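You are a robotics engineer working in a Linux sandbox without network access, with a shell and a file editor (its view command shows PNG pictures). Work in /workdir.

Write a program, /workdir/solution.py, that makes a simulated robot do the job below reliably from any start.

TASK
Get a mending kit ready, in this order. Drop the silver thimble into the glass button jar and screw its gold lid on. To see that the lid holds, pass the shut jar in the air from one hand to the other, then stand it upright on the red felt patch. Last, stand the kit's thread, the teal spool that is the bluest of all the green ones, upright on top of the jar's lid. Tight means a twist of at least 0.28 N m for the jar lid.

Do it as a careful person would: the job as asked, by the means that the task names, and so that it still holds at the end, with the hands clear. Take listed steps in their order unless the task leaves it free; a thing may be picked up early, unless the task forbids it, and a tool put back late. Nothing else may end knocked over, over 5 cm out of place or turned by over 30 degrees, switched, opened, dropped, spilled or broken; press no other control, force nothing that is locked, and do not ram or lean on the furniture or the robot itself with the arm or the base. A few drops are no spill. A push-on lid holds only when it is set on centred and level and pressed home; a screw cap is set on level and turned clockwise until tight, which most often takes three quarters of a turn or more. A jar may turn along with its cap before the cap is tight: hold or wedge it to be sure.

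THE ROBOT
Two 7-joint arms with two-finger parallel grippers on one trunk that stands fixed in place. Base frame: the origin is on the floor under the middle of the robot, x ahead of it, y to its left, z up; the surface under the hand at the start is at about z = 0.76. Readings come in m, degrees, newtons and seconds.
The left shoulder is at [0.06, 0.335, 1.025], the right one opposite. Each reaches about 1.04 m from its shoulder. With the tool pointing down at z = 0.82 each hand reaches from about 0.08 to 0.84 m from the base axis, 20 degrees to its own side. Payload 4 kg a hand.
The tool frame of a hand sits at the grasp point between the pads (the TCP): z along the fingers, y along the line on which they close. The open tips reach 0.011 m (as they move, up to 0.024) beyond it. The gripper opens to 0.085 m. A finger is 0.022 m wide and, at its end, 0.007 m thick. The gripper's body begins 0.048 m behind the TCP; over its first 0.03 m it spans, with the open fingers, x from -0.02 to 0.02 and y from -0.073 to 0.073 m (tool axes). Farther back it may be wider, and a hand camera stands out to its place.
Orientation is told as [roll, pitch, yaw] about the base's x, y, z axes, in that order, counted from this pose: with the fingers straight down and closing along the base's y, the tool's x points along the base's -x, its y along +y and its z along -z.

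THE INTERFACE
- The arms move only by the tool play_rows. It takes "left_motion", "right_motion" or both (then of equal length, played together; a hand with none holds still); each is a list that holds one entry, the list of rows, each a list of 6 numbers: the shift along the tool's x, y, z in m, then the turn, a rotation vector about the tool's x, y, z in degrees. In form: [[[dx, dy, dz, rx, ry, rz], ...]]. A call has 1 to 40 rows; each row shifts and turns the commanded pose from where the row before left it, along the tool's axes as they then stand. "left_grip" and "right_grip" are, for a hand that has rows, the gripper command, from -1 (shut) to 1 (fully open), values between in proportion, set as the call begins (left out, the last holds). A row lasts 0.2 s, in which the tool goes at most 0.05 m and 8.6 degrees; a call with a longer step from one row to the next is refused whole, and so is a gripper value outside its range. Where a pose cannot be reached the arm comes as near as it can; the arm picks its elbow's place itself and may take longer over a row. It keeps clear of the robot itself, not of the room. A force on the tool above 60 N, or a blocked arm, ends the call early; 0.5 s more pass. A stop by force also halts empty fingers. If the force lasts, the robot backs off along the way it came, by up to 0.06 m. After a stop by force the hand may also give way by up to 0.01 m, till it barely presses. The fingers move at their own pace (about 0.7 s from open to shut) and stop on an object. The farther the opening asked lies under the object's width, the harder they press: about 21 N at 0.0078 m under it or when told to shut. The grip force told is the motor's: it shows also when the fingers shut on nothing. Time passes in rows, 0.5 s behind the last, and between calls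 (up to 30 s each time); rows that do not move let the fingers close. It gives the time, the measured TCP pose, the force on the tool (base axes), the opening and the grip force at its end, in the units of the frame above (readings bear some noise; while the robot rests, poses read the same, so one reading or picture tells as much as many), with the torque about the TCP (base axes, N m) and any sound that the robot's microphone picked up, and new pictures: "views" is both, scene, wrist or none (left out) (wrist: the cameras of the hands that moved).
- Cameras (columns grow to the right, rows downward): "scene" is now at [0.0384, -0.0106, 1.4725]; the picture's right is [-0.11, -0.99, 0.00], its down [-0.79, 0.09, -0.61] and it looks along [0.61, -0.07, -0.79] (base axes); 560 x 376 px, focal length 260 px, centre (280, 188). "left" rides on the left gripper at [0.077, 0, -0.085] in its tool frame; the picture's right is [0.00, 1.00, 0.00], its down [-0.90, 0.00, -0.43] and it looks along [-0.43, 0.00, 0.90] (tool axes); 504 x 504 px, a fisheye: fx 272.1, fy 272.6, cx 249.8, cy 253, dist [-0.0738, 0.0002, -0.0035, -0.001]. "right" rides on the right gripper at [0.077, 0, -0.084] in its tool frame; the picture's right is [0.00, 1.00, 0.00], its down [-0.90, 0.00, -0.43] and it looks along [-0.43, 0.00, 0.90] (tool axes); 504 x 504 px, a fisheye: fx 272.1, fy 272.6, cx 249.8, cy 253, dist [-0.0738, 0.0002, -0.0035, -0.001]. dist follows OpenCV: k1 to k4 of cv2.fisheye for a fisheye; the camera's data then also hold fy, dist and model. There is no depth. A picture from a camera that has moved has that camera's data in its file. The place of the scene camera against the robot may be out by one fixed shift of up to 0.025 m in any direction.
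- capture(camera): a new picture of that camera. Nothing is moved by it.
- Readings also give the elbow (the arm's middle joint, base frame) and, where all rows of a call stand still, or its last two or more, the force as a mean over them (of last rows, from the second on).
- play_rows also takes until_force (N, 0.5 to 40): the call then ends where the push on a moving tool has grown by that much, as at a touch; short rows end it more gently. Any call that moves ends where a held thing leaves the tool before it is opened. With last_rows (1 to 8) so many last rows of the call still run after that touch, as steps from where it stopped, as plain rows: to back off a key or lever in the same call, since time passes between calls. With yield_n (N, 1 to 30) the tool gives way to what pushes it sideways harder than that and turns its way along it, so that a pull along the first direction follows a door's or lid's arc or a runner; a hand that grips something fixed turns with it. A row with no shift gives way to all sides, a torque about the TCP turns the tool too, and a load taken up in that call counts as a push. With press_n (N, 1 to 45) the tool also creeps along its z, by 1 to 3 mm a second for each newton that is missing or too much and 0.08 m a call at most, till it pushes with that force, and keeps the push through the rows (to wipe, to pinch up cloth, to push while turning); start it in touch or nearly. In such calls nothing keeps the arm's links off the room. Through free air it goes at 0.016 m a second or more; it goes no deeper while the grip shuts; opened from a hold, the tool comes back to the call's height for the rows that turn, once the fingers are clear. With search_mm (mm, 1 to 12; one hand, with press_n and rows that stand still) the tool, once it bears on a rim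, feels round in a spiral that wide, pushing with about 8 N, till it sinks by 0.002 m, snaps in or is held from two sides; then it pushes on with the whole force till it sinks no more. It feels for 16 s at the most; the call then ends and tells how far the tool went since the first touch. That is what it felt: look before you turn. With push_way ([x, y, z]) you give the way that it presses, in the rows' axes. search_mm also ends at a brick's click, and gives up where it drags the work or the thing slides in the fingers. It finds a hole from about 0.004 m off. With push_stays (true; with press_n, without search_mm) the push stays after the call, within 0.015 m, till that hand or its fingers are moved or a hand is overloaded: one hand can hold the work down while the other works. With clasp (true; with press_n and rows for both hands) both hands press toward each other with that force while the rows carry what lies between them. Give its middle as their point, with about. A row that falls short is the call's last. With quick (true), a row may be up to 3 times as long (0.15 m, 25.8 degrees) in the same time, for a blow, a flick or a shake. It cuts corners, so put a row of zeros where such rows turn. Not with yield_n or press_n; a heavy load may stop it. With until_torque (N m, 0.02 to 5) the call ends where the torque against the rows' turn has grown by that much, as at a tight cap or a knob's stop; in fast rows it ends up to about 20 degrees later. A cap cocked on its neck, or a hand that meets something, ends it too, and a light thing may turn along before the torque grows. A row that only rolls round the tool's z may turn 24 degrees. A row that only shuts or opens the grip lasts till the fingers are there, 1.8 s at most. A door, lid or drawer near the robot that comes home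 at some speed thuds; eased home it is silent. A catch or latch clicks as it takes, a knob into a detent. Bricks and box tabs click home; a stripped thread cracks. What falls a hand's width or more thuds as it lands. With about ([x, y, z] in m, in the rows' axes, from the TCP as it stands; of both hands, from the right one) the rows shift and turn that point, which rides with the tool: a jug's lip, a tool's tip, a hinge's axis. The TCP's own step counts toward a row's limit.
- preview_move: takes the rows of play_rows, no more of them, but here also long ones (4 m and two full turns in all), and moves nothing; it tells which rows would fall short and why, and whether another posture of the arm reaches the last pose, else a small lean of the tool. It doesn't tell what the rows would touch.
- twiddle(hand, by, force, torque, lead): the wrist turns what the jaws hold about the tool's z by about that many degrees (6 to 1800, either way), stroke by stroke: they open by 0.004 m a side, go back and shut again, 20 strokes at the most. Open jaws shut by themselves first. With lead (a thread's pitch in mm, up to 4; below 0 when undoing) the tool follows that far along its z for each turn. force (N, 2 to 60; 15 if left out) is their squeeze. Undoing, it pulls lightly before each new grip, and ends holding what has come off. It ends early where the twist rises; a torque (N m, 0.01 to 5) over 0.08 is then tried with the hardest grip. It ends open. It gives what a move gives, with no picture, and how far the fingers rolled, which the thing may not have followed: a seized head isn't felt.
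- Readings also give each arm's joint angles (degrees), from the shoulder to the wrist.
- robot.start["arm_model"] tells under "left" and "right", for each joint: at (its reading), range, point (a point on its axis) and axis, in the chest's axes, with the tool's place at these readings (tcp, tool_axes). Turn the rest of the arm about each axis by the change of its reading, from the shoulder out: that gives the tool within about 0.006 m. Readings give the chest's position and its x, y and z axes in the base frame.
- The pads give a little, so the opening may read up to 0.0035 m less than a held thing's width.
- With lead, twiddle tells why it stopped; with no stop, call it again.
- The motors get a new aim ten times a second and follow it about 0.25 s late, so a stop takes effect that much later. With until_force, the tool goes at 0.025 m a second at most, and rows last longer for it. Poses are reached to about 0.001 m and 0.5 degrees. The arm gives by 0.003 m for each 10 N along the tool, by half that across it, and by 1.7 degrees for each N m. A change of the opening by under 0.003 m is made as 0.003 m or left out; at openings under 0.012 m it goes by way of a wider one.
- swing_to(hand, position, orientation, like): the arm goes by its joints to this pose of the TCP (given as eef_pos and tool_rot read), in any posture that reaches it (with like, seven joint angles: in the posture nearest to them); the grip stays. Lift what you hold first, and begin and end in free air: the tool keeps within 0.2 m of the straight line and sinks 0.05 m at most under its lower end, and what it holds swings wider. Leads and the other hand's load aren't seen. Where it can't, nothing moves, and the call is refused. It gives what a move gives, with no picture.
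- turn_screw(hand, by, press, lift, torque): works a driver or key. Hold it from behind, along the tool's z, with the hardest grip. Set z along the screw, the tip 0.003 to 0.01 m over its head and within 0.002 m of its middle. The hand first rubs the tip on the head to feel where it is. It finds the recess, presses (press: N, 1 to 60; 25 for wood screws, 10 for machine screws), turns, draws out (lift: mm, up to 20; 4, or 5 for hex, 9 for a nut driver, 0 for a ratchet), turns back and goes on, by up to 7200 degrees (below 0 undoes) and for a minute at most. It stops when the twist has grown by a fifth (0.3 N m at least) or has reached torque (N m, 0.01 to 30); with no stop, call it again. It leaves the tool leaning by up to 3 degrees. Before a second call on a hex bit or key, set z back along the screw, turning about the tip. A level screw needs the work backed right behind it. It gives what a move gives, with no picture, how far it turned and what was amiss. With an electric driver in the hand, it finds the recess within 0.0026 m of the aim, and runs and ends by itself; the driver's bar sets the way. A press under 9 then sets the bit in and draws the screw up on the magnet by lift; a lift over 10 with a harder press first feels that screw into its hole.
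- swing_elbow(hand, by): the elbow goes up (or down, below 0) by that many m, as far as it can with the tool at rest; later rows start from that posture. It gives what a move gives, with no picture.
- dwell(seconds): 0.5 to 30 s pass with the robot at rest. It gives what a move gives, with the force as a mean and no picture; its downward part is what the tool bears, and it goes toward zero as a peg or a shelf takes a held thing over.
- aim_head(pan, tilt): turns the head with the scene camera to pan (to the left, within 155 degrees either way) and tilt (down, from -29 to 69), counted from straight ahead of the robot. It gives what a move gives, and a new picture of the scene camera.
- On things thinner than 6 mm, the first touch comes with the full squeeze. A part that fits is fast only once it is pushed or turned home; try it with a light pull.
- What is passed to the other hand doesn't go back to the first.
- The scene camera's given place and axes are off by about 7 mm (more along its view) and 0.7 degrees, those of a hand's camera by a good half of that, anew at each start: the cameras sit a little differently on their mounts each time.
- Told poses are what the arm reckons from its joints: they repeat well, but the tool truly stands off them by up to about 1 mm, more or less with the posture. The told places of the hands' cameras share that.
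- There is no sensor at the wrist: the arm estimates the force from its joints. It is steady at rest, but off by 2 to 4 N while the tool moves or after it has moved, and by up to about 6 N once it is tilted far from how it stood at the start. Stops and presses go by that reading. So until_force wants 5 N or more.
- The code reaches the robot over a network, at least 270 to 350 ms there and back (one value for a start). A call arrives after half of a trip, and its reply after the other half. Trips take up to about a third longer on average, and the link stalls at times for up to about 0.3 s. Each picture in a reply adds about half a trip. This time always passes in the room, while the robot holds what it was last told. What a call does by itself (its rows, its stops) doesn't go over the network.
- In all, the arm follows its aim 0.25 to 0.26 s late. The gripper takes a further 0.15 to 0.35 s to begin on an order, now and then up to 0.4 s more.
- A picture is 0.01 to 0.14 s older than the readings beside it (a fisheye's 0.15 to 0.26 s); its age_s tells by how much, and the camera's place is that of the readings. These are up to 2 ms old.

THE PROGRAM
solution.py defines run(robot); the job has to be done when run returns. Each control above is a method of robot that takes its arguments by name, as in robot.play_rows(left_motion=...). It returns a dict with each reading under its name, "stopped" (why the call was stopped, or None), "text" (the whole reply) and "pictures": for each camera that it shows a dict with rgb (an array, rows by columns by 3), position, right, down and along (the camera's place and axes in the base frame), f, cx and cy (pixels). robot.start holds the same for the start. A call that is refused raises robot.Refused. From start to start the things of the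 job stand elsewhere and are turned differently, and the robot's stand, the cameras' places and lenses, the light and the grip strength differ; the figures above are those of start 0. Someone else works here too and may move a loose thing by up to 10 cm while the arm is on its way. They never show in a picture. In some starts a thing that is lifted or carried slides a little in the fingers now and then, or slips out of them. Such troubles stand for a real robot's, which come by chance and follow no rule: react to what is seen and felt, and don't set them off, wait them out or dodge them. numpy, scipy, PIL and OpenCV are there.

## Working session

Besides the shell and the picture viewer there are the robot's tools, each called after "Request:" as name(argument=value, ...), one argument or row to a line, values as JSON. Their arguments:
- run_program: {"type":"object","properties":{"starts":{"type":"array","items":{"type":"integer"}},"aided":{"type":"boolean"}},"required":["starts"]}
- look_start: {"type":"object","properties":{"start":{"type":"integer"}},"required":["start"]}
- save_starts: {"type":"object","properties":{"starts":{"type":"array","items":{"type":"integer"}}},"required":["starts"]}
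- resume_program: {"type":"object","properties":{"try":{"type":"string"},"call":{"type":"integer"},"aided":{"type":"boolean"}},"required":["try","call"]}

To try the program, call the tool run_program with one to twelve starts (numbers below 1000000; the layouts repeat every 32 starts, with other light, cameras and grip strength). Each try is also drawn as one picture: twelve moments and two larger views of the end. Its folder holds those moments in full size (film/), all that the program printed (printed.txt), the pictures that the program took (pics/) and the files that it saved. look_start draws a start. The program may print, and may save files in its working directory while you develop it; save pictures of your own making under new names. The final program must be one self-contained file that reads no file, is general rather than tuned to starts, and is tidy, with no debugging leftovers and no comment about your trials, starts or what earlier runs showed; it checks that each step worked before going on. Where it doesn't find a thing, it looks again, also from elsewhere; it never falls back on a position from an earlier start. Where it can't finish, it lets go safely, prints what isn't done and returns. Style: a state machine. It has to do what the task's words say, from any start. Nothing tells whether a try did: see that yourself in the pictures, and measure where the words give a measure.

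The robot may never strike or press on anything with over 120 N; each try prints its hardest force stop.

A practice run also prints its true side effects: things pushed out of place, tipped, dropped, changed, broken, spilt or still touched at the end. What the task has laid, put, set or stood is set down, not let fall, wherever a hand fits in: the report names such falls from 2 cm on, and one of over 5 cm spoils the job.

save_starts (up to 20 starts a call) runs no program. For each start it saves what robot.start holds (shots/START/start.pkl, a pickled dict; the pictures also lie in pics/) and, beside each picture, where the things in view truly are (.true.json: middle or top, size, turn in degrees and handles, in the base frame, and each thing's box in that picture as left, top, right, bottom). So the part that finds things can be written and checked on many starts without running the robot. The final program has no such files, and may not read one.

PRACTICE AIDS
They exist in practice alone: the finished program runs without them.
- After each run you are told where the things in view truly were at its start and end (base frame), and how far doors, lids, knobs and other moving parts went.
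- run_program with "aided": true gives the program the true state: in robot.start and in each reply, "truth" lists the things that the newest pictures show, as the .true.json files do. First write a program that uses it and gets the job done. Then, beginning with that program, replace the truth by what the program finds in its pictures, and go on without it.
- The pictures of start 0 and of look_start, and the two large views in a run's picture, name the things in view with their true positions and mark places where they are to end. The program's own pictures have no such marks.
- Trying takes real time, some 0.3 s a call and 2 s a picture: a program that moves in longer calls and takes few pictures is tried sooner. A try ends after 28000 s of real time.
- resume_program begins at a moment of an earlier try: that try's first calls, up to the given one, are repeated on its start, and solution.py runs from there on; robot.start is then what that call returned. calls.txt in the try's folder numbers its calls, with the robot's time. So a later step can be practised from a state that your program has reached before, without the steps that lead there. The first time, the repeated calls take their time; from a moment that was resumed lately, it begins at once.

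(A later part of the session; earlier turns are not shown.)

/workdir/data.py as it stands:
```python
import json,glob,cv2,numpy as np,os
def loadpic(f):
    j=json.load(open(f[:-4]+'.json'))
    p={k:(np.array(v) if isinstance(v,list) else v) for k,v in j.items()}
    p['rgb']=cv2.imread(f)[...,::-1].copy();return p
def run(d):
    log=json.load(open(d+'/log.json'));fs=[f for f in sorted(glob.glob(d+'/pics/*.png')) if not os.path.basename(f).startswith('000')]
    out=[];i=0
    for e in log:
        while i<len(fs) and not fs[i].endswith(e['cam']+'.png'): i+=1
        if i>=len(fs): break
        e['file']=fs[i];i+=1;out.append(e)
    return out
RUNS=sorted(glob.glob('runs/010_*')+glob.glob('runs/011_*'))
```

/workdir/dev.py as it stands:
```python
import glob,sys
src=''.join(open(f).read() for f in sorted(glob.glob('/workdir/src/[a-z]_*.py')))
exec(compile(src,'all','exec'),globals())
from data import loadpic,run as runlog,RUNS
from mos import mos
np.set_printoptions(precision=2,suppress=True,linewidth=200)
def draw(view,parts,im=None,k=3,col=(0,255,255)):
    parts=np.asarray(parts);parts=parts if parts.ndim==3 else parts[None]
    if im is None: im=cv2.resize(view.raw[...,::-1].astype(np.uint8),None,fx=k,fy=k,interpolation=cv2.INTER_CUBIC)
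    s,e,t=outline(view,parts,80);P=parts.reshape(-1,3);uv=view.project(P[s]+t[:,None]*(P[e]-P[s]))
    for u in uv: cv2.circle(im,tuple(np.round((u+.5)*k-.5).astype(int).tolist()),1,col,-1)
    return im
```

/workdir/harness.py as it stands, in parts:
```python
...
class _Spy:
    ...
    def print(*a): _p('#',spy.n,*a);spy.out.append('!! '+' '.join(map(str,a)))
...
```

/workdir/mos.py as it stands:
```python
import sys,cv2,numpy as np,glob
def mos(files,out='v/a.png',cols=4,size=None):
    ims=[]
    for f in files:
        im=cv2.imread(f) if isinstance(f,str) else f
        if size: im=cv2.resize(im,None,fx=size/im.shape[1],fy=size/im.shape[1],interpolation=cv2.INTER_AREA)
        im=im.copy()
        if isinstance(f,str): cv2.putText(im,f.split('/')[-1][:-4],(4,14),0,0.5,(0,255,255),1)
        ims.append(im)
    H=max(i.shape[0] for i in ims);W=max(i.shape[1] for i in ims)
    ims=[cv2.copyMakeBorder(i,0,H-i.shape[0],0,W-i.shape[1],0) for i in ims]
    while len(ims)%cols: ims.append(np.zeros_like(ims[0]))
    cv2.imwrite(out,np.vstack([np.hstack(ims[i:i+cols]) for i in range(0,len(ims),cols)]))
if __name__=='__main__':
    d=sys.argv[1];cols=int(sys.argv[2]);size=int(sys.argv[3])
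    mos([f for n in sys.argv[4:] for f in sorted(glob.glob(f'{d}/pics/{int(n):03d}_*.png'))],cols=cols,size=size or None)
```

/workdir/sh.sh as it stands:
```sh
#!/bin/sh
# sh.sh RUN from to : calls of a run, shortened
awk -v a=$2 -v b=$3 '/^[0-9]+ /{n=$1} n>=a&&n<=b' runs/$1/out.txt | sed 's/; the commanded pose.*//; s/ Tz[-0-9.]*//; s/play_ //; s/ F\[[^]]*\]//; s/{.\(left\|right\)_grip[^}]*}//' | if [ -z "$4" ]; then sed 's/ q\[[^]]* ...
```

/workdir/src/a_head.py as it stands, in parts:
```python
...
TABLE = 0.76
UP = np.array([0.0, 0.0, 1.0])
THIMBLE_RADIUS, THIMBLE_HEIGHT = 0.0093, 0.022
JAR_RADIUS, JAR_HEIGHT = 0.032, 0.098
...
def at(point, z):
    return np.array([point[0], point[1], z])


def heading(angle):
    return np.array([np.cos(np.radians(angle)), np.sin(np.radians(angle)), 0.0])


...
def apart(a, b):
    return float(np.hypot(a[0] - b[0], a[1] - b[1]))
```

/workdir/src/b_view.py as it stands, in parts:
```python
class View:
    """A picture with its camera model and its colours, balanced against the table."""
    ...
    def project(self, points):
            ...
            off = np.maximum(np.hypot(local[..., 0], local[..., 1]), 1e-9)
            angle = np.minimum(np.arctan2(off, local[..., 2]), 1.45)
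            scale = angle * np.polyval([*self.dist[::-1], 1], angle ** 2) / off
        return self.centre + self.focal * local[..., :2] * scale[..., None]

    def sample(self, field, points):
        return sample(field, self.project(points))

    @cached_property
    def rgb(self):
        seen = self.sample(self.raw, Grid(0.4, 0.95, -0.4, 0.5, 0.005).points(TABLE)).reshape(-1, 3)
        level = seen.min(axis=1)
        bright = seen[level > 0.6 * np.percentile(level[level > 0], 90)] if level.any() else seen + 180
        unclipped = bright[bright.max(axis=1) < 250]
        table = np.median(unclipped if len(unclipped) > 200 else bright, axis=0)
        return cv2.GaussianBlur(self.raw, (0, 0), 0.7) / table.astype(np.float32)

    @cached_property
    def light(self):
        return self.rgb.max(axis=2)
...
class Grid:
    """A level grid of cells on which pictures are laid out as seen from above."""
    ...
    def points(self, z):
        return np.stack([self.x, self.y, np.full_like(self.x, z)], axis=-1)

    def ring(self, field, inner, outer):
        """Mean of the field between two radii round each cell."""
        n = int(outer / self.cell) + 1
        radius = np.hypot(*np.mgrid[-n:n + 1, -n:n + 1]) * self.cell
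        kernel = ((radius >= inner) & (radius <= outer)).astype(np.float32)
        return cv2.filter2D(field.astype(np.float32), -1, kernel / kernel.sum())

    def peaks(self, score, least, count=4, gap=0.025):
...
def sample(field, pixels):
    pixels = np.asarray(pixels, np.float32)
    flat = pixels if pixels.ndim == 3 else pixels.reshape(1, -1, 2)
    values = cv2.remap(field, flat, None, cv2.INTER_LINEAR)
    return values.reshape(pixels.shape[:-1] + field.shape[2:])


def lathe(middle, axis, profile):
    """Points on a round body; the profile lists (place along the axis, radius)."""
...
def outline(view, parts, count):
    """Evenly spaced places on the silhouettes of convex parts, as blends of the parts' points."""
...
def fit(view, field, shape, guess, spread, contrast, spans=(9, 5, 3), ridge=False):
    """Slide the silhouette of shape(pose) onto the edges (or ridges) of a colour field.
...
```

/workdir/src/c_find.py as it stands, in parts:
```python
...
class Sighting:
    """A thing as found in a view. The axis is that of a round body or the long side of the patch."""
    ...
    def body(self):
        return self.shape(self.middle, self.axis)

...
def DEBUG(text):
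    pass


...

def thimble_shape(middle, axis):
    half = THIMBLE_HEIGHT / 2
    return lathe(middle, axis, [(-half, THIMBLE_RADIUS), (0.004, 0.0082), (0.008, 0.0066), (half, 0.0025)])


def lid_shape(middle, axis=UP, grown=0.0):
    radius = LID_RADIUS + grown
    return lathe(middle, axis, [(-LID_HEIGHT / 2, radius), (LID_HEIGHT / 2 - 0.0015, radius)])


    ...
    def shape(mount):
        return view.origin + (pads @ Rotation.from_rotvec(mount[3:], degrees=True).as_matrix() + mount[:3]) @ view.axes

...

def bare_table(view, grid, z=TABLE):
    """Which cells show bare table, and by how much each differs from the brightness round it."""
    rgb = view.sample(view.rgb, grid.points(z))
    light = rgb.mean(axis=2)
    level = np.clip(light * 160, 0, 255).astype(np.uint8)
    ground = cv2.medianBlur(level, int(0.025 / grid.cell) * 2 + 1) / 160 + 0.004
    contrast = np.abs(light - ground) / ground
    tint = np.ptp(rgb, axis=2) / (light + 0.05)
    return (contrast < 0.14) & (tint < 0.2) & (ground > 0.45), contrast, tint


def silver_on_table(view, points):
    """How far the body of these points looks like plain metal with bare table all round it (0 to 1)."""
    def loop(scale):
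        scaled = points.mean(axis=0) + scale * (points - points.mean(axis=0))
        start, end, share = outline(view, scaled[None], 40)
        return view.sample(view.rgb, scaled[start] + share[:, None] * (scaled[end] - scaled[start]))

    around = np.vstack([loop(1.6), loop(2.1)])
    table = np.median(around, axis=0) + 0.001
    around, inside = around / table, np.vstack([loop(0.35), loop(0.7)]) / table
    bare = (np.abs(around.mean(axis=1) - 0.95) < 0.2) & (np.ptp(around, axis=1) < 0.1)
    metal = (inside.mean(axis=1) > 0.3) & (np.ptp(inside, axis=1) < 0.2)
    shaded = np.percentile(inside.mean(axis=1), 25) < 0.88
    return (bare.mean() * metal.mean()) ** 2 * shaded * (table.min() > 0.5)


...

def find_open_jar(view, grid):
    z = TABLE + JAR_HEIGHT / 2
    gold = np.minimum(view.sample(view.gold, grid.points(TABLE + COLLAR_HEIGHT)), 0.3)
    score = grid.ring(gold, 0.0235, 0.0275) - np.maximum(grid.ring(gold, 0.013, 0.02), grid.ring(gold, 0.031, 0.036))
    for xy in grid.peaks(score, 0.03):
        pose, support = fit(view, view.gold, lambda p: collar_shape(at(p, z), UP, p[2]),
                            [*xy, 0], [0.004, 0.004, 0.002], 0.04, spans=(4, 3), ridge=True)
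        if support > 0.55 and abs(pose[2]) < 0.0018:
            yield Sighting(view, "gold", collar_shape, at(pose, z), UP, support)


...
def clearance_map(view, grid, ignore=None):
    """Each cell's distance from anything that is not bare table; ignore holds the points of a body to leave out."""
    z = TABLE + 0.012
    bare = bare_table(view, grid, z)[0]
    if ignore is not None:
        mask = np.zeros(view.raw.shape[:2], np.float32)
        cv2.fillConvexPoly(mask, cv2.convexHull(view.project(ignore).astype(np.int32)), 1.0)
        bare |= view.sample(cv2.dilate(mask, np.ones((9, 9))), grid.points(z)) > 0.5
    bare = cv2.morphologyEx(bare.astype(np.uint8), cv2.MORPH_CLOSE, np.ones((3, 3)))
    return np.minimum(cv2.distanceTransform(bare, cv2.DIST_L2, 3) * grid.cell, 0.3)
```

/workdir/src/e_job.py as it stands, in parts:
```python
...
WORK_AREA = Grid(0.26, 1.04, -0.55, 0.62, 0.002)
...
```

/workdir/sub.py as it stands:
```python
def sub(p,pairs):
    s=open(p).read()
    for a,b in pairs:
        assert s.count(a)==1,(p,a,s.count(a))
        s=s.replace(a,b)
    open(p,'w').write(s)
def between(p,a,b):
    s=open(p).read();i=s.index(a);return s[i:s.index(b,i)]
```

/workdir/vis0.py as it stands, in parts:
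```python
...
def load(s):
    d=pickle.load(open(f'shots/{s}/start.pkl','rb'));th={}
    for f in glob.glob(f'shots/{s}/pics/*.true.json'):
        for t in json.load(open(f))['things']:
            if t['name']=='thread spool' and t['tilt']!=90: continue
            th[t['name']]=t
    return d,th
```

```bash
cd /workdir && ./sh.sh 015_start44 17 26 q; ./sh.sh 015_start35 143 153 q; grep -h '~jar lid' runs/015_start36/out.txt | sed -n 4,9p;  grep -h '~jar lid' runs/015_start38/out.txt | sed -n 3,6p; grep -h '~jar lid' runs/015_start42/out.txt | sed -n 3,5p; ./sh.sh 015_start34 102 115 | grep -v '^[0-9]* [lr] t'
```

```text
17 r t45.1 [0.3891, -0.1025, 0.9206] q[24, 21, -14, 106, 6, 53, -5] w0.0184 36.8  
      ~thimble [0.388, -0.104, 0.905] y40.0 t1
== drop_thimble
18 r t47.7 [0.3884, -0.1023, 0.9201] q[34, 59, -1, 56, 1, 117, 0] w0.0184 36.9  ['right hand out of reach, approached as far as the arm can: row 8 (row 8: joint 6 at its end (1 is at the shoulder); short by 0.0
      ~thimble [0.378, -0.11, 0.912] y42.0 t53
19 r t49.2 [0.3883, -0.102, 0.9202] q[34, 59, -1, 56, 1, 117, 0] w0.034 0.1  ['heard: thud']
      ~thimble [0.402, -0.079, 0.769] y-161.0 t99
20 r t50.8 [0.3883, -0.102, 0.9202] q[34, 59, -1, 56, 1, 117, 0] w0.0 29.1  
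      ~thimble [0.396, -0.085, 0.768] y-159.0 t96
!! drop_thimble: the thimble slipped out of the fingers
== recover
21 r dwell t53.7 [0.3883, -0.102, 0.9202] q[34, 59, -1, 56, 1, 117, 0] w0.0 29.1 {'seconds': 2} 
22 r t55.3 [0.3883, -0.102, 0.9202] q[34, 59, -1, 56, 1, 117, 0] w0.0161 0.1  
23 r t56.5 [0.3895, -0.1019, 0.9202] q[36, 59, 2, 56, 0, 117, 2] w0.0161 0.0  ['right hand out of reach, approached as far as the arm can: row 1 (row 1: joint 6 at its end (1 is at the shoulder); short by 0.016
!! recover: the right arm fell 0.084 m short
== recover
24 r dwell t59.4 [0.3895, -0.102, 0.9202] q[36, 59, 2, 56, 0, 117, 2] w0.0161 0.1 {'seconds': 2} 
25 r t60.9 [0.3895, -0.102, 0.9202] q[36, 59, 2, 56, 0, 117, 2] w0.0319 0.0  
26 r t62.0 [0.3895, -0.1021, 0.9214] q[35, 59, 0, 56, 1, 118, 0] w0.0319 0.1  ['right hand out of reach, approached as far as the arm can: row 1 (row 1: joint 6 at its end (1 is at the shoulder); short by 0.016
!! recover: the right arm fell 0.084 m short
== recover
143 LOOK left
144 l t314.9 [0.4913, 0.4213, 1.0299] q[-2, 19, 14, 87, -5, 75, 6] w0.0853 0.0  
   agree True spool [ 0.5926 -0.2401  0.7775] ax5L s0.77 err[-1.4  2.9 -0.5] of [([0.59, -0.25], 0.76), ([0.59, -0.24], 0.77)]
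145 l t319.8 [0.5413, -0.2449, 0.9167] q[63, 61, 14, 35, 13, 73, -66] w0.0853 0.0  
146 l t320.9 [0.5438, -0.2442, 0.9201] q[63, 61, 13, 35, 13, 72, -66] w0.0853 0.0  
147 l t322.3 [0.5517, -0.2442, 0.867] q[63, 64, 14, 39, 13, 66, -68] w0.0853 0.0  
148 LOOK left
   spot spool [ 0.593  -0.242   0.7775] ax-171L s0.74 err[-1.   1.  -0.5]
149 l t325.5 [0.5503, -0.2441, 1.0201] q[59, 67, 15, 2, 9, 97, -58] w0.0853 0.0  ['left hand out of reach, approached as far as the arm can: row 5 (row 5: joint 4 at its end (1 is at the shoulder); short by 0.0
!! fetch_spool: the left arm fell 0.667 m short
== recover
150 r dwell t328.4 [0.4901, -0.4182, 1.029] q[0, 19, 16, 87, -5, 75, 6] w0.0848 0.0 {'seconds': 2} 
151 r t329.4 [0.4901, -0.4182, 1.029] q[0, 19, 16, 87, -5, 75, 6] w0.0848 0.0  
152 l t330.5 [0.5507, -0.2437, 1.02] q[59, 67, 15, 2, 9, 97, -58] w0.0853 0.0  
153 l t336.0 [0.4904, 0.4197, 1.0289] q[13, 21, 36, 88, -13, 76, 13] w0.0853 0.1  
== fetch_spool
      ~jar lid [0.608, -0.031, 0.905] y-42.0 t0
      ~jar lid [0.607, -0.039, 0.846] y-57.0 t64
      ~jar lid [0.604, -0.043, 0.843] y-56.0 t67
      ~jar lid [0.578, 0.023, 0.768] y141.0 t180
      ~jar lid [0.556, 0.035, 0.849] y141.0 t180
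      ~jar lid [0.502, -0.302, 0.906] y136.0 t180
      ~jar lid [0.5, -0.299, 0.907] y-84.0 t0
      ~jar lid [0.461, -0.064, 0.913] y-87.0 t0
      ~jar lid [0.437, -0.116, 0.767] y22.0 t180
      ~jar lid [0.429, -0.118, 0.85] y22.0 t180
      ~jar lid [0.391, -0.109, 0.912] y-111.0 t0
      ~jar lid [0.391, -0.109, 0.77] y-110.0 t1
      ~jar lid [0.392, -0.107, 0.767] y-110.0 t0
   reach_in [31. 45.] room 0.001
      ~thread spool [0.893, 0.031, 0.833] y31.0 t90
      ~thread spool [0.991, 0.088, 0.778] y31.0 t90
!! fetch_spool: the spool slipped out of the fingers
== recover
107 r dwell t248.3 [0.8916, 0.0295, 0.8443] w0.0 27.1 {'seconds': 2} 
== fetch_spool
112 r aim_h t259.2 [0.4914, -0.4194, 1.0313] w0.0852 0.1 {'pan': 0, 'tilt': 50} 
114 LOOK right
   agree True spool [0.9956 0.0919 0.7775] ax106L s1.00 err[ 3.6  2.9 -0.5] of [([0.98, 0.09], 1.0), ([1.0, 0.09], 1.0)]
!! Stopped: the thing to pick up is out of reach. Not done: spool on the lid
```

```bash
cd /workdir && python3 - <<'E'
from dev import *
ims=[]
def crop(d,n,t,k=6,half=190):
    e=[x for x in runlog(d) if x['file'].endswith(n+'.png')][0]
    v=View(loadpic(e['file']),np.array(e['mount']))
    im=cv2.resize(v.raw[...,::-1].astype(np.uint8),None,fx=k,fy=k,interpolation=cv2.INTER_CUBIC)
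    im=cv2.copyMakeBorder(im,half,half,half,half,0)
    u=(v.project(np.array(t))*k).astype(int)
    ims.append(im[u[1]:u[1]+2*half,u[0]:u[0]+2*half])
d='runs/015_start33'
crop(d,'033_right',(0.59,-0.086,0.768));crop(d,'051_right',(0.59,-0.086,0.768),4);crop(d,'081_left',(1.01,0.296,0.768),4);crop(d,'015_right',(0.562,-0.029,0.771),4)
for d in ('runs/015_start36','runs/015_start38'):
    L=[e for e in runlog(d) if e['tag']=='pick_lid']
    for e in (L[0],L[-2]):
        crop(d,e['file'].split('/')[-1][:-4],e['truth']['jar lid']['centre'],2)
mos(ims,cols=4)
E
```

```text
(no output)
```

View /workdir/v/a.png

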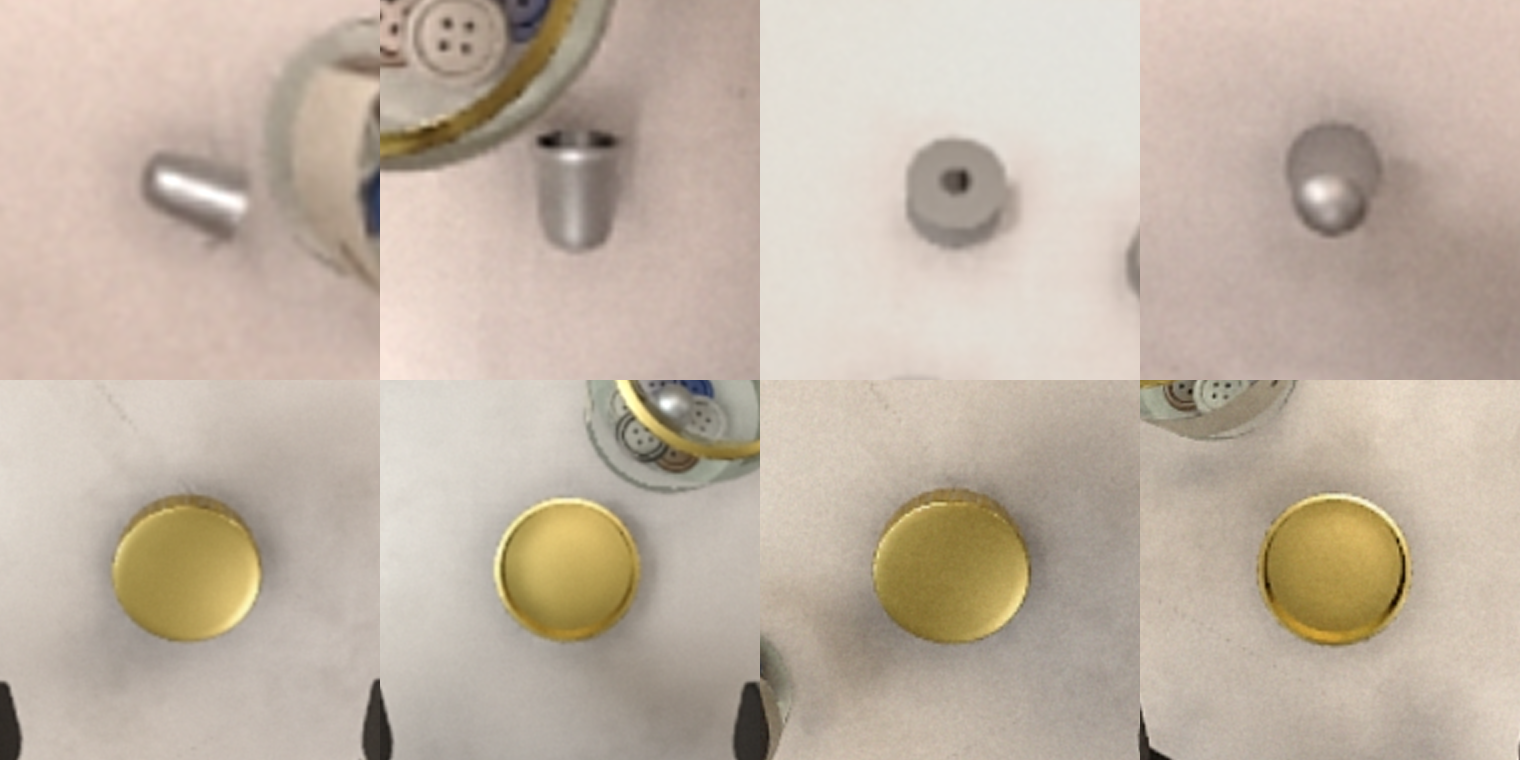

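```bash
cd /workdir && python3 - <<'E'
from sub import *
sub('src/b_view.py',[
('''    @cached_property
    def shade(self):
        return -np.log(self.rgb.mean(axis=2) + 0.05)
''','''    @cached_property
    def shade(self):
        return -np.log(self.plain().mean(axis=2) + 0.05)
'''),
('''    @cached_property
    def rgb(self):
''','''    def covered_by(self, body):
        """The pixels in and just round the silhouette of a convex body."""
        mask = np.zeros(self.raw.shape[:2], np.float32)
        cv2.fillConvexPoly(mask, cv2.convexHull(self.project(body).round().astype(np.int32)), 1.0)
        return cv2.dilate(mask, np.ones((7, 7)))

    def plain(self, body=None):
        """The colours, with the body and all that is red or gold painted over like the table round them."""
        paint = cv2.dilate((np.maximum(self.red, self.gold) > 0.15).astype(np.float32), np.ones((3, 3)))
        if body is not None:
            paint = np.maximum(paint, self.covered_by(body))
        table = np.dstack([(paint == 0) & (self.light > 0.6)] * 3).astype(np.float32)
        fill = (cv2.blur(self.rgb * table, (99, 99)) + 0.001) / (cv2.blur(table, (99, 99)) + 0.001)
        return np.where(paint[..., None] > 0, fill, self.rgb)

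    @cached_property
    def rgb(self):
''')])
p='src/c_find.py'
sub(p,[
(between(p,'def thimble_shape','def lid_shape'),'''def jar_shape(middle):
    return lathe(middle, UP, [(-JAR_HEIGHT / 2, JAR_RADIUS), (0.024, JAR_RADIUS), (JAR_HEIGHT / 2, 0.024)])


def thimble_shape(middle, axis):
    half = THIMBLE_HEIGHT / 2
    return lathe(middle, axis, [(-half, THIMBLE_RADIUS), (0.004, 0.0078), (0.008, 0.0068), (half, 0.0035)])


'''),
(between(p,'def bare_table','    light = rgb.mean'),'''def bare_table(view, rgb, grid, z):
    """Which cells show bare table, and by how much each differs from the brightness round it."""
    rgb = view.sample(rgb, grid.points(z))
'''),
(between(p,'def silver_on_table','def find_open_jar'),'''def silver_on_table(view, rgb, points):
    """How far the body of these points looks like plain metal with bare table all round it (0 to 1)."""
    def loops(*scales):
        start, end, share = outline(view, points[None], 40)
        rim, middle = points[start] + share[:, None] * (points[end] - points[start]), points.mean(axis=0)
        return np.vstack([view.sample(rgb, middle + scale * (rim - middle)) for scale in scales])

    table = np.median(loops(1.6, 2.1), axis=0) + 0.001
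    around, inside, core = loops(1.6, 2.1) / table, loops(0.35, 0.7) / table, loops(0.1, 0.25, 0.4) / table
    bare = (np.abs(around.mean(axis=1) - 0.95) < 0.2) & (np.ptp(around, axis=1) < 0.1)
    metal = (inside.mean(axis=1) > 0.2) & (np.ptp(inside, axis=1) < 0.2)
    shaded = np.percentile(inside.mean(axis=1), 25) < 0.88
    DEBUG((core.mean(axis=1).min() / np.median(inside), core.mean(axis=1).max() / np.median(inside), np.median(inside)))
    bored = False
    return (bare.mean() * metal.mean()) ** 2 * (shaded and not bored and table.min() > 0.5)


def find_thimble(view, grid, jar):
    z, low = TABLE + THIMBLE_HEIGHT / 2, TABLE + THIMBLE_RADIUS - 0.001
    rgb = view.plain(jar_shape(jar))
    bare, contrast, tint = bare_table(view, rgb, grid, z)
    contrast = np.minimum(contrast, 0.25)
    score = grid.ring(contrast, 0, 0.009) - 2 * grid.ring(contrast, 0.018, 0.026)
    score[(grid.ring(bare, 0.018, 0.026) < 0.7) | (grid.ring(tint, 0, 0.009) > 0.2)] = 0
    for xy in grid.peaks(score, 0.02, count=10):
        pixels = view.focal[0] / np.linalg.norm(at(xy, z) - view.origin)
        spans = (max(0.004 * pixels, 2), 2.5, 2)
        pose, support = fit(view, view.shade, lambda p: thimble_shape(at(p, z), UP), xy, [0.004] * 2, 0.06, spans)
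        best = Sighting(view, "shade", thimble_shape, at(pose, z), UP, support)
        if silver_on_table(view, rgb, best.body) < 0.3:
            continue
        for angle in range(0, 360, 45) if support < 0.85 else ():
            pose, support = fit(view, view.shade, lambda p: thimble_shape(at(p, low), heading(p[2]) - 0.1 * UP),
                                [*xy, angle], [0.004, 0.004, 20], 0.06, spans)
            if support > best.support + 0.1 * (not best.lying):
                best = replace(best, middle=at(pose, low), axis=heading(pose[2]) - 0.1 * UP, support=support)
        best.support *= silver_on_table(view, rgb, best.body)
        if best.support > 0.5:
            best.support *= min(2 * THIMBLE_RADIUS * pixels / 11, 1)  # from afar any small metal part looks alike
            yield best


'''),
(between(p,'    bare = bare_table(view, grid, z)[0]','    bare = cv2.morph'),'''    bare = bare_table(view, view.rgb, grid, z)[0]
    if ignore is not None:
        bare |= view.sample(view.covered_by(ignore), grid.points(z)) > 0.5
'''),
])
E
cat > t11.py <<'E'
import dev,glob,pickle,sys
from dev import *
from multiprocessing import Pool
def one(d):
    out=[];last=[]
    dev.DEBUG=lambda t:last.append(t)
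    for e in runlog(d):
        T=e['truth']
        if e['tag'] not in('survey','pick_thimble','fetch_spool') or 'thimble' not in T or 'button jar' not in T: continue
        if e['tag']=='fetch_spool' and len([o for o in out if o[2]=='fetch_spool'])>2: continue
        v=View(loadpic(e['file']),np.array(e['mount']));t=np.array(T['thimble']['centre']);hit=False
        if e['w']<0.08: continue
        for s in find_thimble(v,WORK_AREA,np.array(T['button jar']['centre'])):
            good=apart(s.middle,t)<0.015;hit|=good
            out.append((e['file'],good,e['tag'],s.middle,s.support,s.lying,T['thimble']['tilt'],np.linalg.norm(s.middle-v.origin),last[-1],(s.middle-t)*1e3))
        if not hit and e['tag']=='pick_thimble' and apart(v.origin,t)<0.2: out.append((e['file'],None,e['tag'],t,0,0,T['thimble']['tilt'],np.linalg.norm(t-v.origin),None,None))
    return out
if __name__=='__main__':
    ds=sorted(sum((glob.glob(f'runs/{a}*') for a in sys.argv[1:]),[]))
    with Pool(2) as p: R=sum(p.map(one,ds),[])
    pickle.dump(R,open('th.pkl','wb'))
    q=lambda x:np.percentile(x,[0,5,50,95,100]) if len(x) else ''
    for name,sel in (('standing close',lambda r:r[1] and r[6]<45 and r[7]<0.25),('standing far',lambda r:r[1] and r[6]<45 and r[7]>=0.25),('lying',lambda r:r[1] and r[6]>45),('bobbin',lambda r:r[1]==False and r[3][0]>0.8 and r[3][1]>0.1),('other',lambda r:r[1]==False and not(r[3][0]>0.8 and r[3][1]>0.1))):
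        S=[r for r in R if r[1] is not None and sel(r)]
        print(name,len(S),'lying',sum(r[5] for r in S),'sup',q([r[4] for r in S]),'min',q([r[8][0] for r in S]),'max',q([r[8][1] for r in S]),'med',q([r[8][2] for r in S]))
    for r in R:
        if r[1] is None: print('MISS',r[0],r[3],r[6],round(r[7],2))
        elif r[1] and r[6]>45: print('lying',r[0],round(r[4],2),r[5],round(r[7],2),np.array(r[8]),r[9])
        elif not r[1] and r[4]>0.6: print('false',r[0],r[3],round(r[4],2),r[5],round(r[7],2),np.array(r[8]))
E
time python3 t11.py 013 014 015
```

```text
standing close 42 lying 2 sup [0.55 0.78 1.   1.   1.  ] min [0.78 0.86 0.95 0.99 1.01] max [1.18 1.33 1.67 1.77 1.8 ] med [0.68 0.72 0.78 0.82 0.91]
standing far 77 lying 25 sup [0.52 0.59 0.89 1.   1.  ] min [0.8  0.84 0.9  0.96 0.99] max [1.01 1.02 1.28 1.6  1.73] med [0.62 0.63 0.71 0.78 0.82]
lying 16 lying 12 sup [0.74 0.75 0.86 0.96 0.97] min [0.79 0.8  0.87 0.94 0.95] max [1.07 1.08 1.3  1.52 1.53] med [0.6  0.62 0.73 0.86 0.88]
bobbin 115 lying 73 sup [0.38 0.45 0.7  0.82 0.86] min [0.36 0.47 0.77 0.88 0.91] max [1.01 1.02 1.09 1.23 1.52] med [0.46 0.51 0.59 0.72 0.9 ]
other 125 lying 92 sup [0.34 0.43 0.54 0.71 0.83] min [0.33 0.61 0.82 0.96 0.97] max [1.01 1.04 1.13 1.58 1.74] med [0.39 0.47 0.71 0.85 1.05]
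false runs/013_start13/pics/134_right.png [0.99 0.25 0.77] 0.81 True 0.57 [0.85 1.05 0.61]
false runs/013_start13/pics/134_right.png [0.96 0.3  0.77] 0.77 True 0.58 [0.48 1.15 0.52]
false runs/013_start13/pics/134_right.png [1.01 0.29 0.77] 0.65 True 0.6 [0.78 1.02 0.57]
false runs/013_start14/pics/005_left.png [0.72 0.56 0.77] 0.62 True 0.4 [0.55 1.13 0.46]
false runs/013_start14/pics/133_right.png [0.94 0.24 0.77] 0.7 True 0.53 [0.85 1.09 0.61]
false runs/013_start14/pics/133_right.png [0.95 0.28 0.77] 0.68 False 0.56 [0.76 1.04 0.57]
false runs/013_start14/pics/133_right.png [0.91 0.29 0.77] 0.75 True 0.55 [0.6  1.23 0.51]
false runs/013_start14/pics/133_right.png [1.04 0.05 0.77] 0.63 True 0.54 [0.86 1.1  0.67]
false runs/013_start15/pics/005_left.png [0.72 0.51 0.77] 0.68 True 0.39 [0.62 1.18 0.47]
false runs/013_start15/pics/113_right.png [0.94 0.19 0.77] 0.7 True 0.52 [0.83 1.11 0.84]
false runs/013_start15/pics/113_right.png [0.96 0.24 0.77] 0.75 True 0.55 [0.85 1.07 0.84]
false runs/013_start16/pics/006_right.png [ 0.46 -0.01  0.77] 0.76 True 0.56 [0.91 1.06 0.68]
false runs/013_start16/pics/111_right.png [1.01 0.29 0.77] 0.7 True 0.6 [0.77 1.21 0.55]
false runs/013_start16/pics/111_right.png [0.96 0.3  0.77] 0.7 True 0.58 [0.54 1.17 0.5 ]
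false runs/013_start16/pics/111_right.png [0.99 0.24 0.77] 0.72 False 0.57 [0.87 1.04 0.58]
false runs/013_start17/pics/120_right.png [0.95 0.24 0.77] 0.64 False 0.55 [0.83 1.01 0.57]
false runs/013_start17/pics/120_right.png [0.9  0.25 0.77] 0.74 True 0.53 [0.65 1.19 0.54]
false runs/013_start17/pics/120_right.png [0.94 0.2  0.77] 0.79 False 0.52 [0.78 1.04 0.58]
false runs/013_start18/pics/005_left.png [0.71 0.51 0.77] 0.6 True 0.38 [0.67 1.66 0.51]
false runs/013_start18/pics/122_right.png [0.91 0.25 0.77] 0.75 True 0.52 [0.64 1.12 0.57]
false runs/013_start18/pics/122_right.png [0.96 0.24 0.77] 0.64 False 0.54 [0.84 1.01 0.58]
false runs/013_start18/pics/122_right.png [0.94 0.19 0.77] 0.82 False 0.51 [0.85 1.06 0.6 ]
false runs/013_start19/pics/005_left.png [0.72 0.52 0.77] 0.62 True 0.39 [0.65 1.18 0.47]
false runs/013_start19/pics/140_right.png [0.94 0.2  0.77] 0.85 True 0.53 [0.81 1.12 0.6 ]
false runs/013_start19/pics/140_right.png [0.91 0.26 0.77] 0.8 True 0.53 [0.62 1.2  0.56]
false runs/013_start19/pics/140_right.png [0.96 0.25 0.77] 0.69 False 0.55 [0.81 1.07 0.6 ]
false runs/013_start20/pics/014_right.png [ 0.82 -0.24  0.77] 0.67 True 0.49 [0.78 1.08 0.75]
false runs/013_start20/pics/117_right.png [0.96 0.25 0.77] 0.81 True 0.55 [0.65 1.19 0.52]
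false runs/013_start20/pics/117_right.png [1.01 0.24 0.77] 0.75 False 0.57 [0.77 1.05 0.57]
false runs/013_start20/pics/117_right.png [0.99 0.2  0.77] 0.82 True 0.55 [0.82 1.13 0.58]
false runs/014_start21/pics/156_right.png [0.9  0.34 0.77] 0.72 True 0.59 [0.49 1.23 0.47]
false runs/014_start21/pics/156_right.png [0.94 0.29 0.77] 0.65 False 0.57 [0.75 1.04 0.58]
false runs/014_start22/pics/005_left.png [0.62 0.29 0.77] 0.6 False 0.38 [0.97 1.09 0.76]
false runs/014_start22/pics/125_right.png [0.94 0.24 0.77] 0.71 True 0.54 [0.89 1.06 0.7 ]
false runs/014_start22/pics/125_right.png [0.96 0.29 0.77] 0.71 False 0.57 [0.82 1.03 0.64]
false runs/014_start22/pics/125_right.png [0.91 0.3  0.77] 0.81 False 0.55 [0.81 1.48 0.65]
false runs/014_start23/pics/118_right.png [0.91 0.3  0.77] 0.75 True 0.55 [0.55 1.18 0.57]
false runs/014_start23/pics/118_right.png [0.94 0.24 0.77] 0.72 True 0.54 [0.84 1.16 0.67]
false runs/014_start23/pics/118_right.png [0.95 0.29 0.77] 0.78 True 0.57 [0.78 1.1  0.63]
false runs/014_start23/pics/118_right.png [1.05 0.05 0.77] 0.67 True 0.54 [0.9  1.09 0.71]
false runs/014_start24/pics/006_right.png [ 0.77 -0.22  0.77] 0.62 True 0.45 [0.76 1.21 0.61]
false runs/014_start24/pics/118_right.png [0.9  0.34 0.77] 0.62 False 0.57 [0.77 1.06 0.55]
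false runs/014_start24/pics/118_right.png [0.89 0.29 0.77] 0.83 True 0.54 [0.72 1.08 0.56]
false runs/014_start24/pics/118_right.png [0.85 0.35 0.77] 0.77 True 0.56 [0.47 1.2  0.46]
false runs/014_start25/pics/118_right.png [1.   0.34 0.77] 0.63 True 0.62 [0.88 1.01 0.56]
false runs/014_start25/pics/118_right.png [0.99 0.29 0.77] 0.65 True 0.59 [0.84 1.22 0.59]
false runs/014_start25/pics/118_right.png [0.95 0.35 0.77] 0.64 True 0.61 [0.63 1.09 0.51]
false runs/014_start26/pics/015_right.png [ 0.56 -0.51  0.77] 0.62 True 0.47 [0.65 1.43 0.48]
false runs/014_start26/pics/123_right.png [0.96 0.3  0.77] 0.75 True 0.58 [0.49 1.17 0.5 ]
false runs/014_start26/pics/123_right.png [1.01 0.29 0.77] 0.61 False 0.6 [0.76 1.13 0.56]
false runs/014_start26/pics/123_right.png [0.99 0.25 0.77] 0.77 True 0.57 [0.71 1.16 0.55]
false runs/014_start27/pics/005_left.png [ 0.5  -0.14  0.77] 0.62 True 0.67 [0.91 1.12 0.67]
false runs/014_start27/pics/112_right.png [0.99 0.2  0.77] 0.77 True 0.55 [0.86 1.22 0.58]
false runs/014_start27/pics/112_right.png [0.96 0.25 0.77] 0.73 True 0.55 [0.59 1.14 0.52]
false runs/014_start27/pics/112_right.png [1.01 0.24 0.77] 0.69 False 0.58 [0.84 1.06 0.56]
false runs/014_start28/pics/018_right.png [0.96 0.35 0.77] 0.69 True 0.62 [0.57 1.1  0.51]
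false runs/014_start28/pics/018_right.png [0.99 0.3  0.77] 0.7 True 0.6 [0.8  1.12 0.58]
false runs/014_start28/pics/134_right.png [0.96 0.35 0.77] 0.69 True 0.61 [0.54 1.11 0.54]
false runs/014_start28/pics/134_right.png [0.99 0.3  0.77] 0.67 True 0.6 [0.88 1.12 0.63]
false runs/014_start28/pics/134_right.png [1.01 0.34 0.77] 0.66 False 0.63 [0.88 1.02 0.6 ]
false runs/014_start29/pics/006_right.png [0.5  0.09 0.77] 0.71 False 0.63 [0.82 1.35 0.76]
false runs/014_start29/pics/035_right.png [ 0.82 -0.23  0.77] 0.65 True 0.49 [0.76 1.12 0.75]
false runs/014_start29/pics/140_right.png [0.95 0.25 0.77] 0.8 True 0.55 [0.5  1.22 0.54]
false runs/014_start29/pics/140_right.png [0.99 0.2  0.77] 0.79 True 0.54 [0.73 1.12 0.63]
false runs/014_start29/pics/140_right.png [1.   0.24 0.77] 0.68 True 0.57 [0.74 1.16 0.6 ]
false runs/014_start30/pics/013_left.png [0.99 0.29 0.77] 0.65 True 0.6 [0.91 1.05 0.72]
false runs/014_start30/pics/114_right.png [0.99 0.24 0.77] 0.8 False 0.57 [0.86 1.04 0.65]
false runs/014_start30/pics/114_right.png [0.96 0.3  0.77] 0.74 True 0.58 [0.57 1.14 0.56]
false runs/014_start30/pics/114_right.png [1.01 0.29 0.77] 0.69 False 0.6 [0.84 1.02 0.62]
false runs/014_start31/pics/006_right.png [0.41 0.03 0.77] 0.7 True 0.6 [0.87 1.06 0.7 ]
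false runs/014_start31/pics/130_right.png [0.9  0.34 0.77] 0.68 True 0.58 [0.62 1.13 0.6 ]
false runs/014_start31/pics/130_right.png [0.95 0.33 0.77] 0.65 True 0.6 [0.88 1.18 0.7 ]
false runs/014_start32/pics/005_left.png [0.43 0.01 0.77] 0.83 False 0.56 [0.88 1.17 0.7 ]
false runs/014_start32/pics/006_right.png [ 0.43 -0.03  0.77] 0.76 True 0.55 [0.86 1.03 0.68]
false runs/014_start32/pics/114_right.png [0.94 0.3  0.77] 0.7 True 0.57 [0.85 1.15 0.61]
false runs/014_start32/pics/114_right.png [0.91 0.35 0.77] 0.69 True 0.59 [0.67 1.23 0.53]
false runs/014_start32/pics/114_right.png [0.96 0.34 0.77] 0.62 True 0.61 [0.77 1.32 0.58]
false runs/015_start33/pics/006_right.png [ 0.56 -0.06  0.77] 0.8 True 0.51 [0.84 1.04 0.65]
lying runs/015_start33/pics/033_right.png 0.89 True 0.36 [0.87 1.52 0.83] [0.23 1.44 0.3 ]
lying runs/015_start33/pics/037_right.png 0.95 True 0.36 [0.82 1.17 0.71] [-0.77 -2.51  0.3 ]
false runs/015_start33/pics/041_left.png [0.96 0.3  0.77] 0.68 False 0.54 [0.83 1.08 0.63]
false runs/015_start33/pics/041_left.png [0.99 0.25 0.77] 0.71 False 0.55 [0.81 1.03 0.67]
false runs/015_start33/pics/041_left.png [1.01 0.29 0.77] 0.71 False 0.58 [0.88 1.05 0.65]
lying runs/015_start33/pics/041_left.png 0.75 False 0.43 [0.87 1.32 0.88] [1.37 1.64 3.  ]
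lying runs/015_start33/pics/045_left.png 0.82 True 0.42 [0.93 1.51 0.76] [-2.66  5.83  0.3 ]
lying runs/015_start33/pics/051_right.png 0.84 True 0.21 [0.8  1.35 0.76] [-1.32 -0.2   0.3 ]
lying runs/015_start33/pics/056_right.png 0.89 True 0.36 [0.87 1.51 0.84] [-0.27  1.56  0.3 ]
false runs/015_start33/pics/056_right.png [ 0.82 -0.19  0.77] 0.71 True 0.48 [0.74 1.1  0.75]
lying runs/015_start33/pics/060_right.png 0.95 True 0.36 [0.8  1.18 0.7 ] [-0.47 -1.63  0.3 ]
false runs/015_start33/pics/064_right.png [0.96 0.3  0.77] 0.76 True 0.58 [0.56 1.16 0.61]
false runs/015_start33/pics/064_right.png [0.99 0.24 0.77] 0.7 True 0.57 [0.81 1.11 0.7 ]
false runs/015_start33/pics/064_right.png [1.01 0.29 0.77] 0.63 True 0.61 [0.85 1.06 0.7 ]
MISS runs/015_start33/pics/064_right.png [ 0.59 -0.09  0.77] 96 0.38
false runs/015_start33/pics/068_left.png [0.96 0.3  0.77] 0.67 True 0.54 [0.65 1.16 0.57]
false runs/015_start33/pics/068_left.png [0.99 0.25 0.77] 0.67 False 0.55 [0.81 1.05 0.64]
false runs/015_start33/pics/068_left.png [1.01 0.29 0.77] 0.66 False 0.57 [0.83 1.06 0.63]
lying runs/015_start33/pics/068_left.png 0.76 False 0.43 [0.92 1.36 0.86] [0.14 2.54 3.  ]
lying runs/015_start33/pics/072_left.png 0.8 True 0.42 [0.94 1.53 0.75] [-2.71  6.17  0.3 ]
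false runs/015_start33/pics/081_left.png [1.01 0.3  0.77] 0.74 False 0.22 [0.43 1.05 0.69]
false runs/015_start33/pics/081_left.png [0.99 0.25 0.77] 0.69 False 0.22 [0.36 1.06 0.69]
false runs/015_start33/pics/084_left.png [0.99 0.25 0.77] 0.61 False 0.2 [0.38 1.04 0.73]
false runs/015_start33/pics/194_right.png [0.96 0.3  0.77] 0.72 True 0.59 [0.52 1.12 0.68]
false runs/015_start33/pics/194_right.png [0.99 0.24 0.77] 0.73 True 0.58 [0.84 1.05 0.76]
false runs/015_start34/pics/119_right.png [1.   0.28 0.77] 0.76 True 0.59 [0.74 1.09 0.55]
false runs/015_start34/pics/119_right.png [0.98 0.24 0.77] 0.68 False 0.56 [0.67 1.05 0.57]
false runs/015_start34/pics/119_right.png [0.95 0.3  0.77] 0.69 False 0.57 [0.66 1.52 0.63]
false runs/015_start35/pics/010_left.png [0.61 0.24 0.77] 0.62 True 0.32 [0.68 1.07 0.7 ]
lying runs/015_start35/pics/045_right.png 0.92 True 0.33 [0.85 1.15 0.65] [-0.02  0.57  0.3 ]
lying runs/015_start35/pics/049_left.png 0.92 False 0.37 [0.95 1.07 0.64] [-0.65  5.21  3.  ]
lying runs/015_start35/pics/055_right.png 0.76 True 0.19 [0.91 1.12 0.63] [-0.21  2.07  0.3 ]
false runs/015_start35/pics/146_right.png [0.96 0.24 0.77] 0.75 False 0.54 [0.81 1.07 0.56]
false runs/015_start35/pics/146_right.png [0.91 0.25 0.77] 0.81 True 0.52 [0.62 1.2  0.53]
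false runs/015_start35/pics/146_right.png [0.94 0.2  0.77] 0.75 False 0.51 [0.85 1.04 0.57]
false runs/015_start35/pics/146_right.png [1.04 0.02 0.77] 0.69 True 0.53 [0.87 1.08 0.7 ]
false runs/015_start37/pics/005_left.png [0.72 0.51 0.77] 0.68 True 0.39 [0.75 1.14 0.5 ]
false runs/015_start37/pics/125_right.png [0.95 0.2  0.77] 0.86 True 0.52 [0.77 1.16 0.59]
false runs/015_start37/pics/125_right.png [0.91 0.26 0.77] 0.8 True 0.53 [0.58 1.26 0.5 ]
false runs/015_start37/pics/125_right.png [0.97 0.25 0.77] 0.79 True 0.55 [0.73 1.06 0.57]
false runs/015_start39/pics/005_left.png [ 0.57 -0.04  0.77] 0.8 False 0.58 [0.9  1.1  0.71]
false runs/015_start39/pics/026_right.png [ 0.78 -0.26  0.77] 0.66 True 0.31 [0.86 1.06 0.8 ]
false runs/015_start39/pics/194_right.png [0.91 0.3  0.77] 0.73 True 0.55 [0.65 1.22 0.54]
false runs/015_start39/pics/194_right.png [0.96 0.29 0.77] 0.67 False 0.57 [0.83 1.01 0.6 ]
false runs/015_start39/pics/194_right.png [0.94 0.25 0.77] 0.79 True 0.54 [0.89 1.13 0.59]
false runs/015_start40/pics/121_right.png [0.96 0.25 0.77] 0.81 True 0.55 [0.48 1.22 0.5 ]
false runs/015_start40/pics/121_right.png [1.01 0.25 0.77] 0.77 True 0.58 [0.82 1.07 0.55]
false runs/015_start40/pics/121_right.png [0.99 0.2  0.77] 0.73 False 0.54 [0.75 1.07 0.58]
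false runs/015_start41/pics/005_left.png [0.72 0.51 0.77] 0.65 True 0.39 [0.57 1.24 0.45]
false runs/015_start41/pics/010_left.png [ 0.43 -0.14  0.77] 0.63 True 0.51 [0.87 1.04 0.67]
lying runs/015_start41/pics/036_right.png 0.74 False 0.21 [0.79 1.11 0.62] [ 1.61 -5.82  3.  ]
lying runs/015_start41/pics/041_right.png 0.81 True 0.37 [0.89 1.09 0.6 ] [-1.16 -7.28  0.3 ]
false runs/015_start41/pics/041_right.png [ 0.78 -0.31  0.77] 0.62 True 0.41 [0.77 1.17 0.8 ]
lying runs/015_start41/pics/045_right.png 0.98 True 0.34 [0.87 1.29 0.69] [1.82 0.32 0.3 ]
false runs/015_start41/pics/045_right.png [ 0.78 -0.23  0.77] 0.67 True 0.48 [0.77 1.19 0.74]
lying runs/015_start41/pics/051_right.png 0.88 True 0.2 [0.83 1.4  0.76] [0.3 1.2 0.3]
false runs/015_start41/pics/154_right.png [0.94 0.2  0.77] 0.84 True 0.52 [0.74 1.12 0.62]
false runs/015_start41/pics/154_right.png [0.91 0.25 0.77] 0.85 True 0.53 [0.8  1.12 0.61]
false runs/015_start41/pics/154_right.png [0.96 0.24 0.77] 0.77 True 0.54 [0.77 1.18 0.59]
false runs/015_start42/pics/005_left.png [0.72 0.57 0.77] 0.62 True 0.4 [0.47 1.15 0.48]
false runs/015_start42/pics/165_right.png [0.94 0.25 0.77] 0.81 False 0.54 [0.78 1.06 0.59]
false runs/015_start42/pics/165_right.png [0.91 0.3  0.77] 0.74 True 0.55 [0.58 1.18 0.54]
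false runs/015_start42/pics/165_right.png [0.96 0.29 0.77] 0.69 False 0.57 [0.75 1.05 0.56]
false runs/015_start43/pics/142_right.png [0.91 0.25 0.77] 0.8 True 0.53 [0.59 1.17 0.6 ]
false runs/015_start43/pics/142_right.png [0.96 0.24 0.77] 0.76 True 0.55 [0.88 1.1  0.67]
false runs/015_start43/pics/142_right.png [0.94 0.2  0.77] 0.67 False 0.52 [0.75 1.06 0.71]
false runs/015_start43/pics/142_right.png [1.04 0.01 0.77] 0.64 True 0.53 [0.91 1.03 0.67]
false runs/015_start44/pics/006_right.png [ 0.4  -0.12  0.77] 0.79 True 0.5 [0.92 1.02 0.64]
false runs/015_start44/pics/010_left.png [ 0.27 -0.47  0.77] 0.65 True 0.6 [0.9  1.1  0.85]all:340: RuntimeWarning: invalid value encountered in scalar divide
all:340: RuntimeWarning: divide by zero encountered in scalar divide
all:340: RuntimeWarning: invalid value encountered in scalar divide
all:340: RuntimeWarning: divide by zero encountered in scalar divide

real	0m50.170s
user	1m26.654s
sys	0m1.765s
```

```bash
cd /workdir && python3 - <<'E'
from sub import *
sub('src/c_find.py',[('''    DEBUG((core.mean(axis=1).min() / np.median(inside), core.mean(axis=1).max() / np.median(inside), np.median(inside)))
    bored = False
''','''    bored = core.mean(axis=1).min() < 0.68 * np.median(inside)  # as a bobbin or a button is
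''')])
from dev import *
import pickle
R=pickle.load(open('th.pkl','rb'))
S=[r for r in R if r[1] and r[7]<0.25 and (r[6]>45 or r[4]<0.88 or r[5])]
ims=[]
for r in S:
    d=r[0].split('/pics')[0];e=[x for x in runlog(d) if x['file']==r[0]][0]
    v=View(loadpic(r[0]),np.array(e['mount']));T=e['truth'];t=np.array(T['thimble']['centre']);k=6;half=150
    im=cv2.resize(v.raw[...,::-1].astype(np.uint8),None,fx=k,fy=k,interpolation=cv2.INTER_CUBIC)
    for s in find_thimble(v,Grid.around(t,0.1),np.array(T['button jar']['centre'])): draw(v,s.body,im,k)
    im=cv2.copyMakeBorder(im,half,half,half,half,0);u=(v.project(t)*k).astype(int)
    im=im[u[1]:u[1]+2*half,u[0]:u[0]+2*half].copy();cv2.putText(im,f"{r[0][5:8]}{r[0][14:16]} {r[0][22:25]} {r[4]:.2f} {e['tag'][:4]} t{r[6]}",(3,14),0,0.5,(0,0,255),1);ims.append(im)
mos(ims,cols=5)
E
```

```text
(no output)
```

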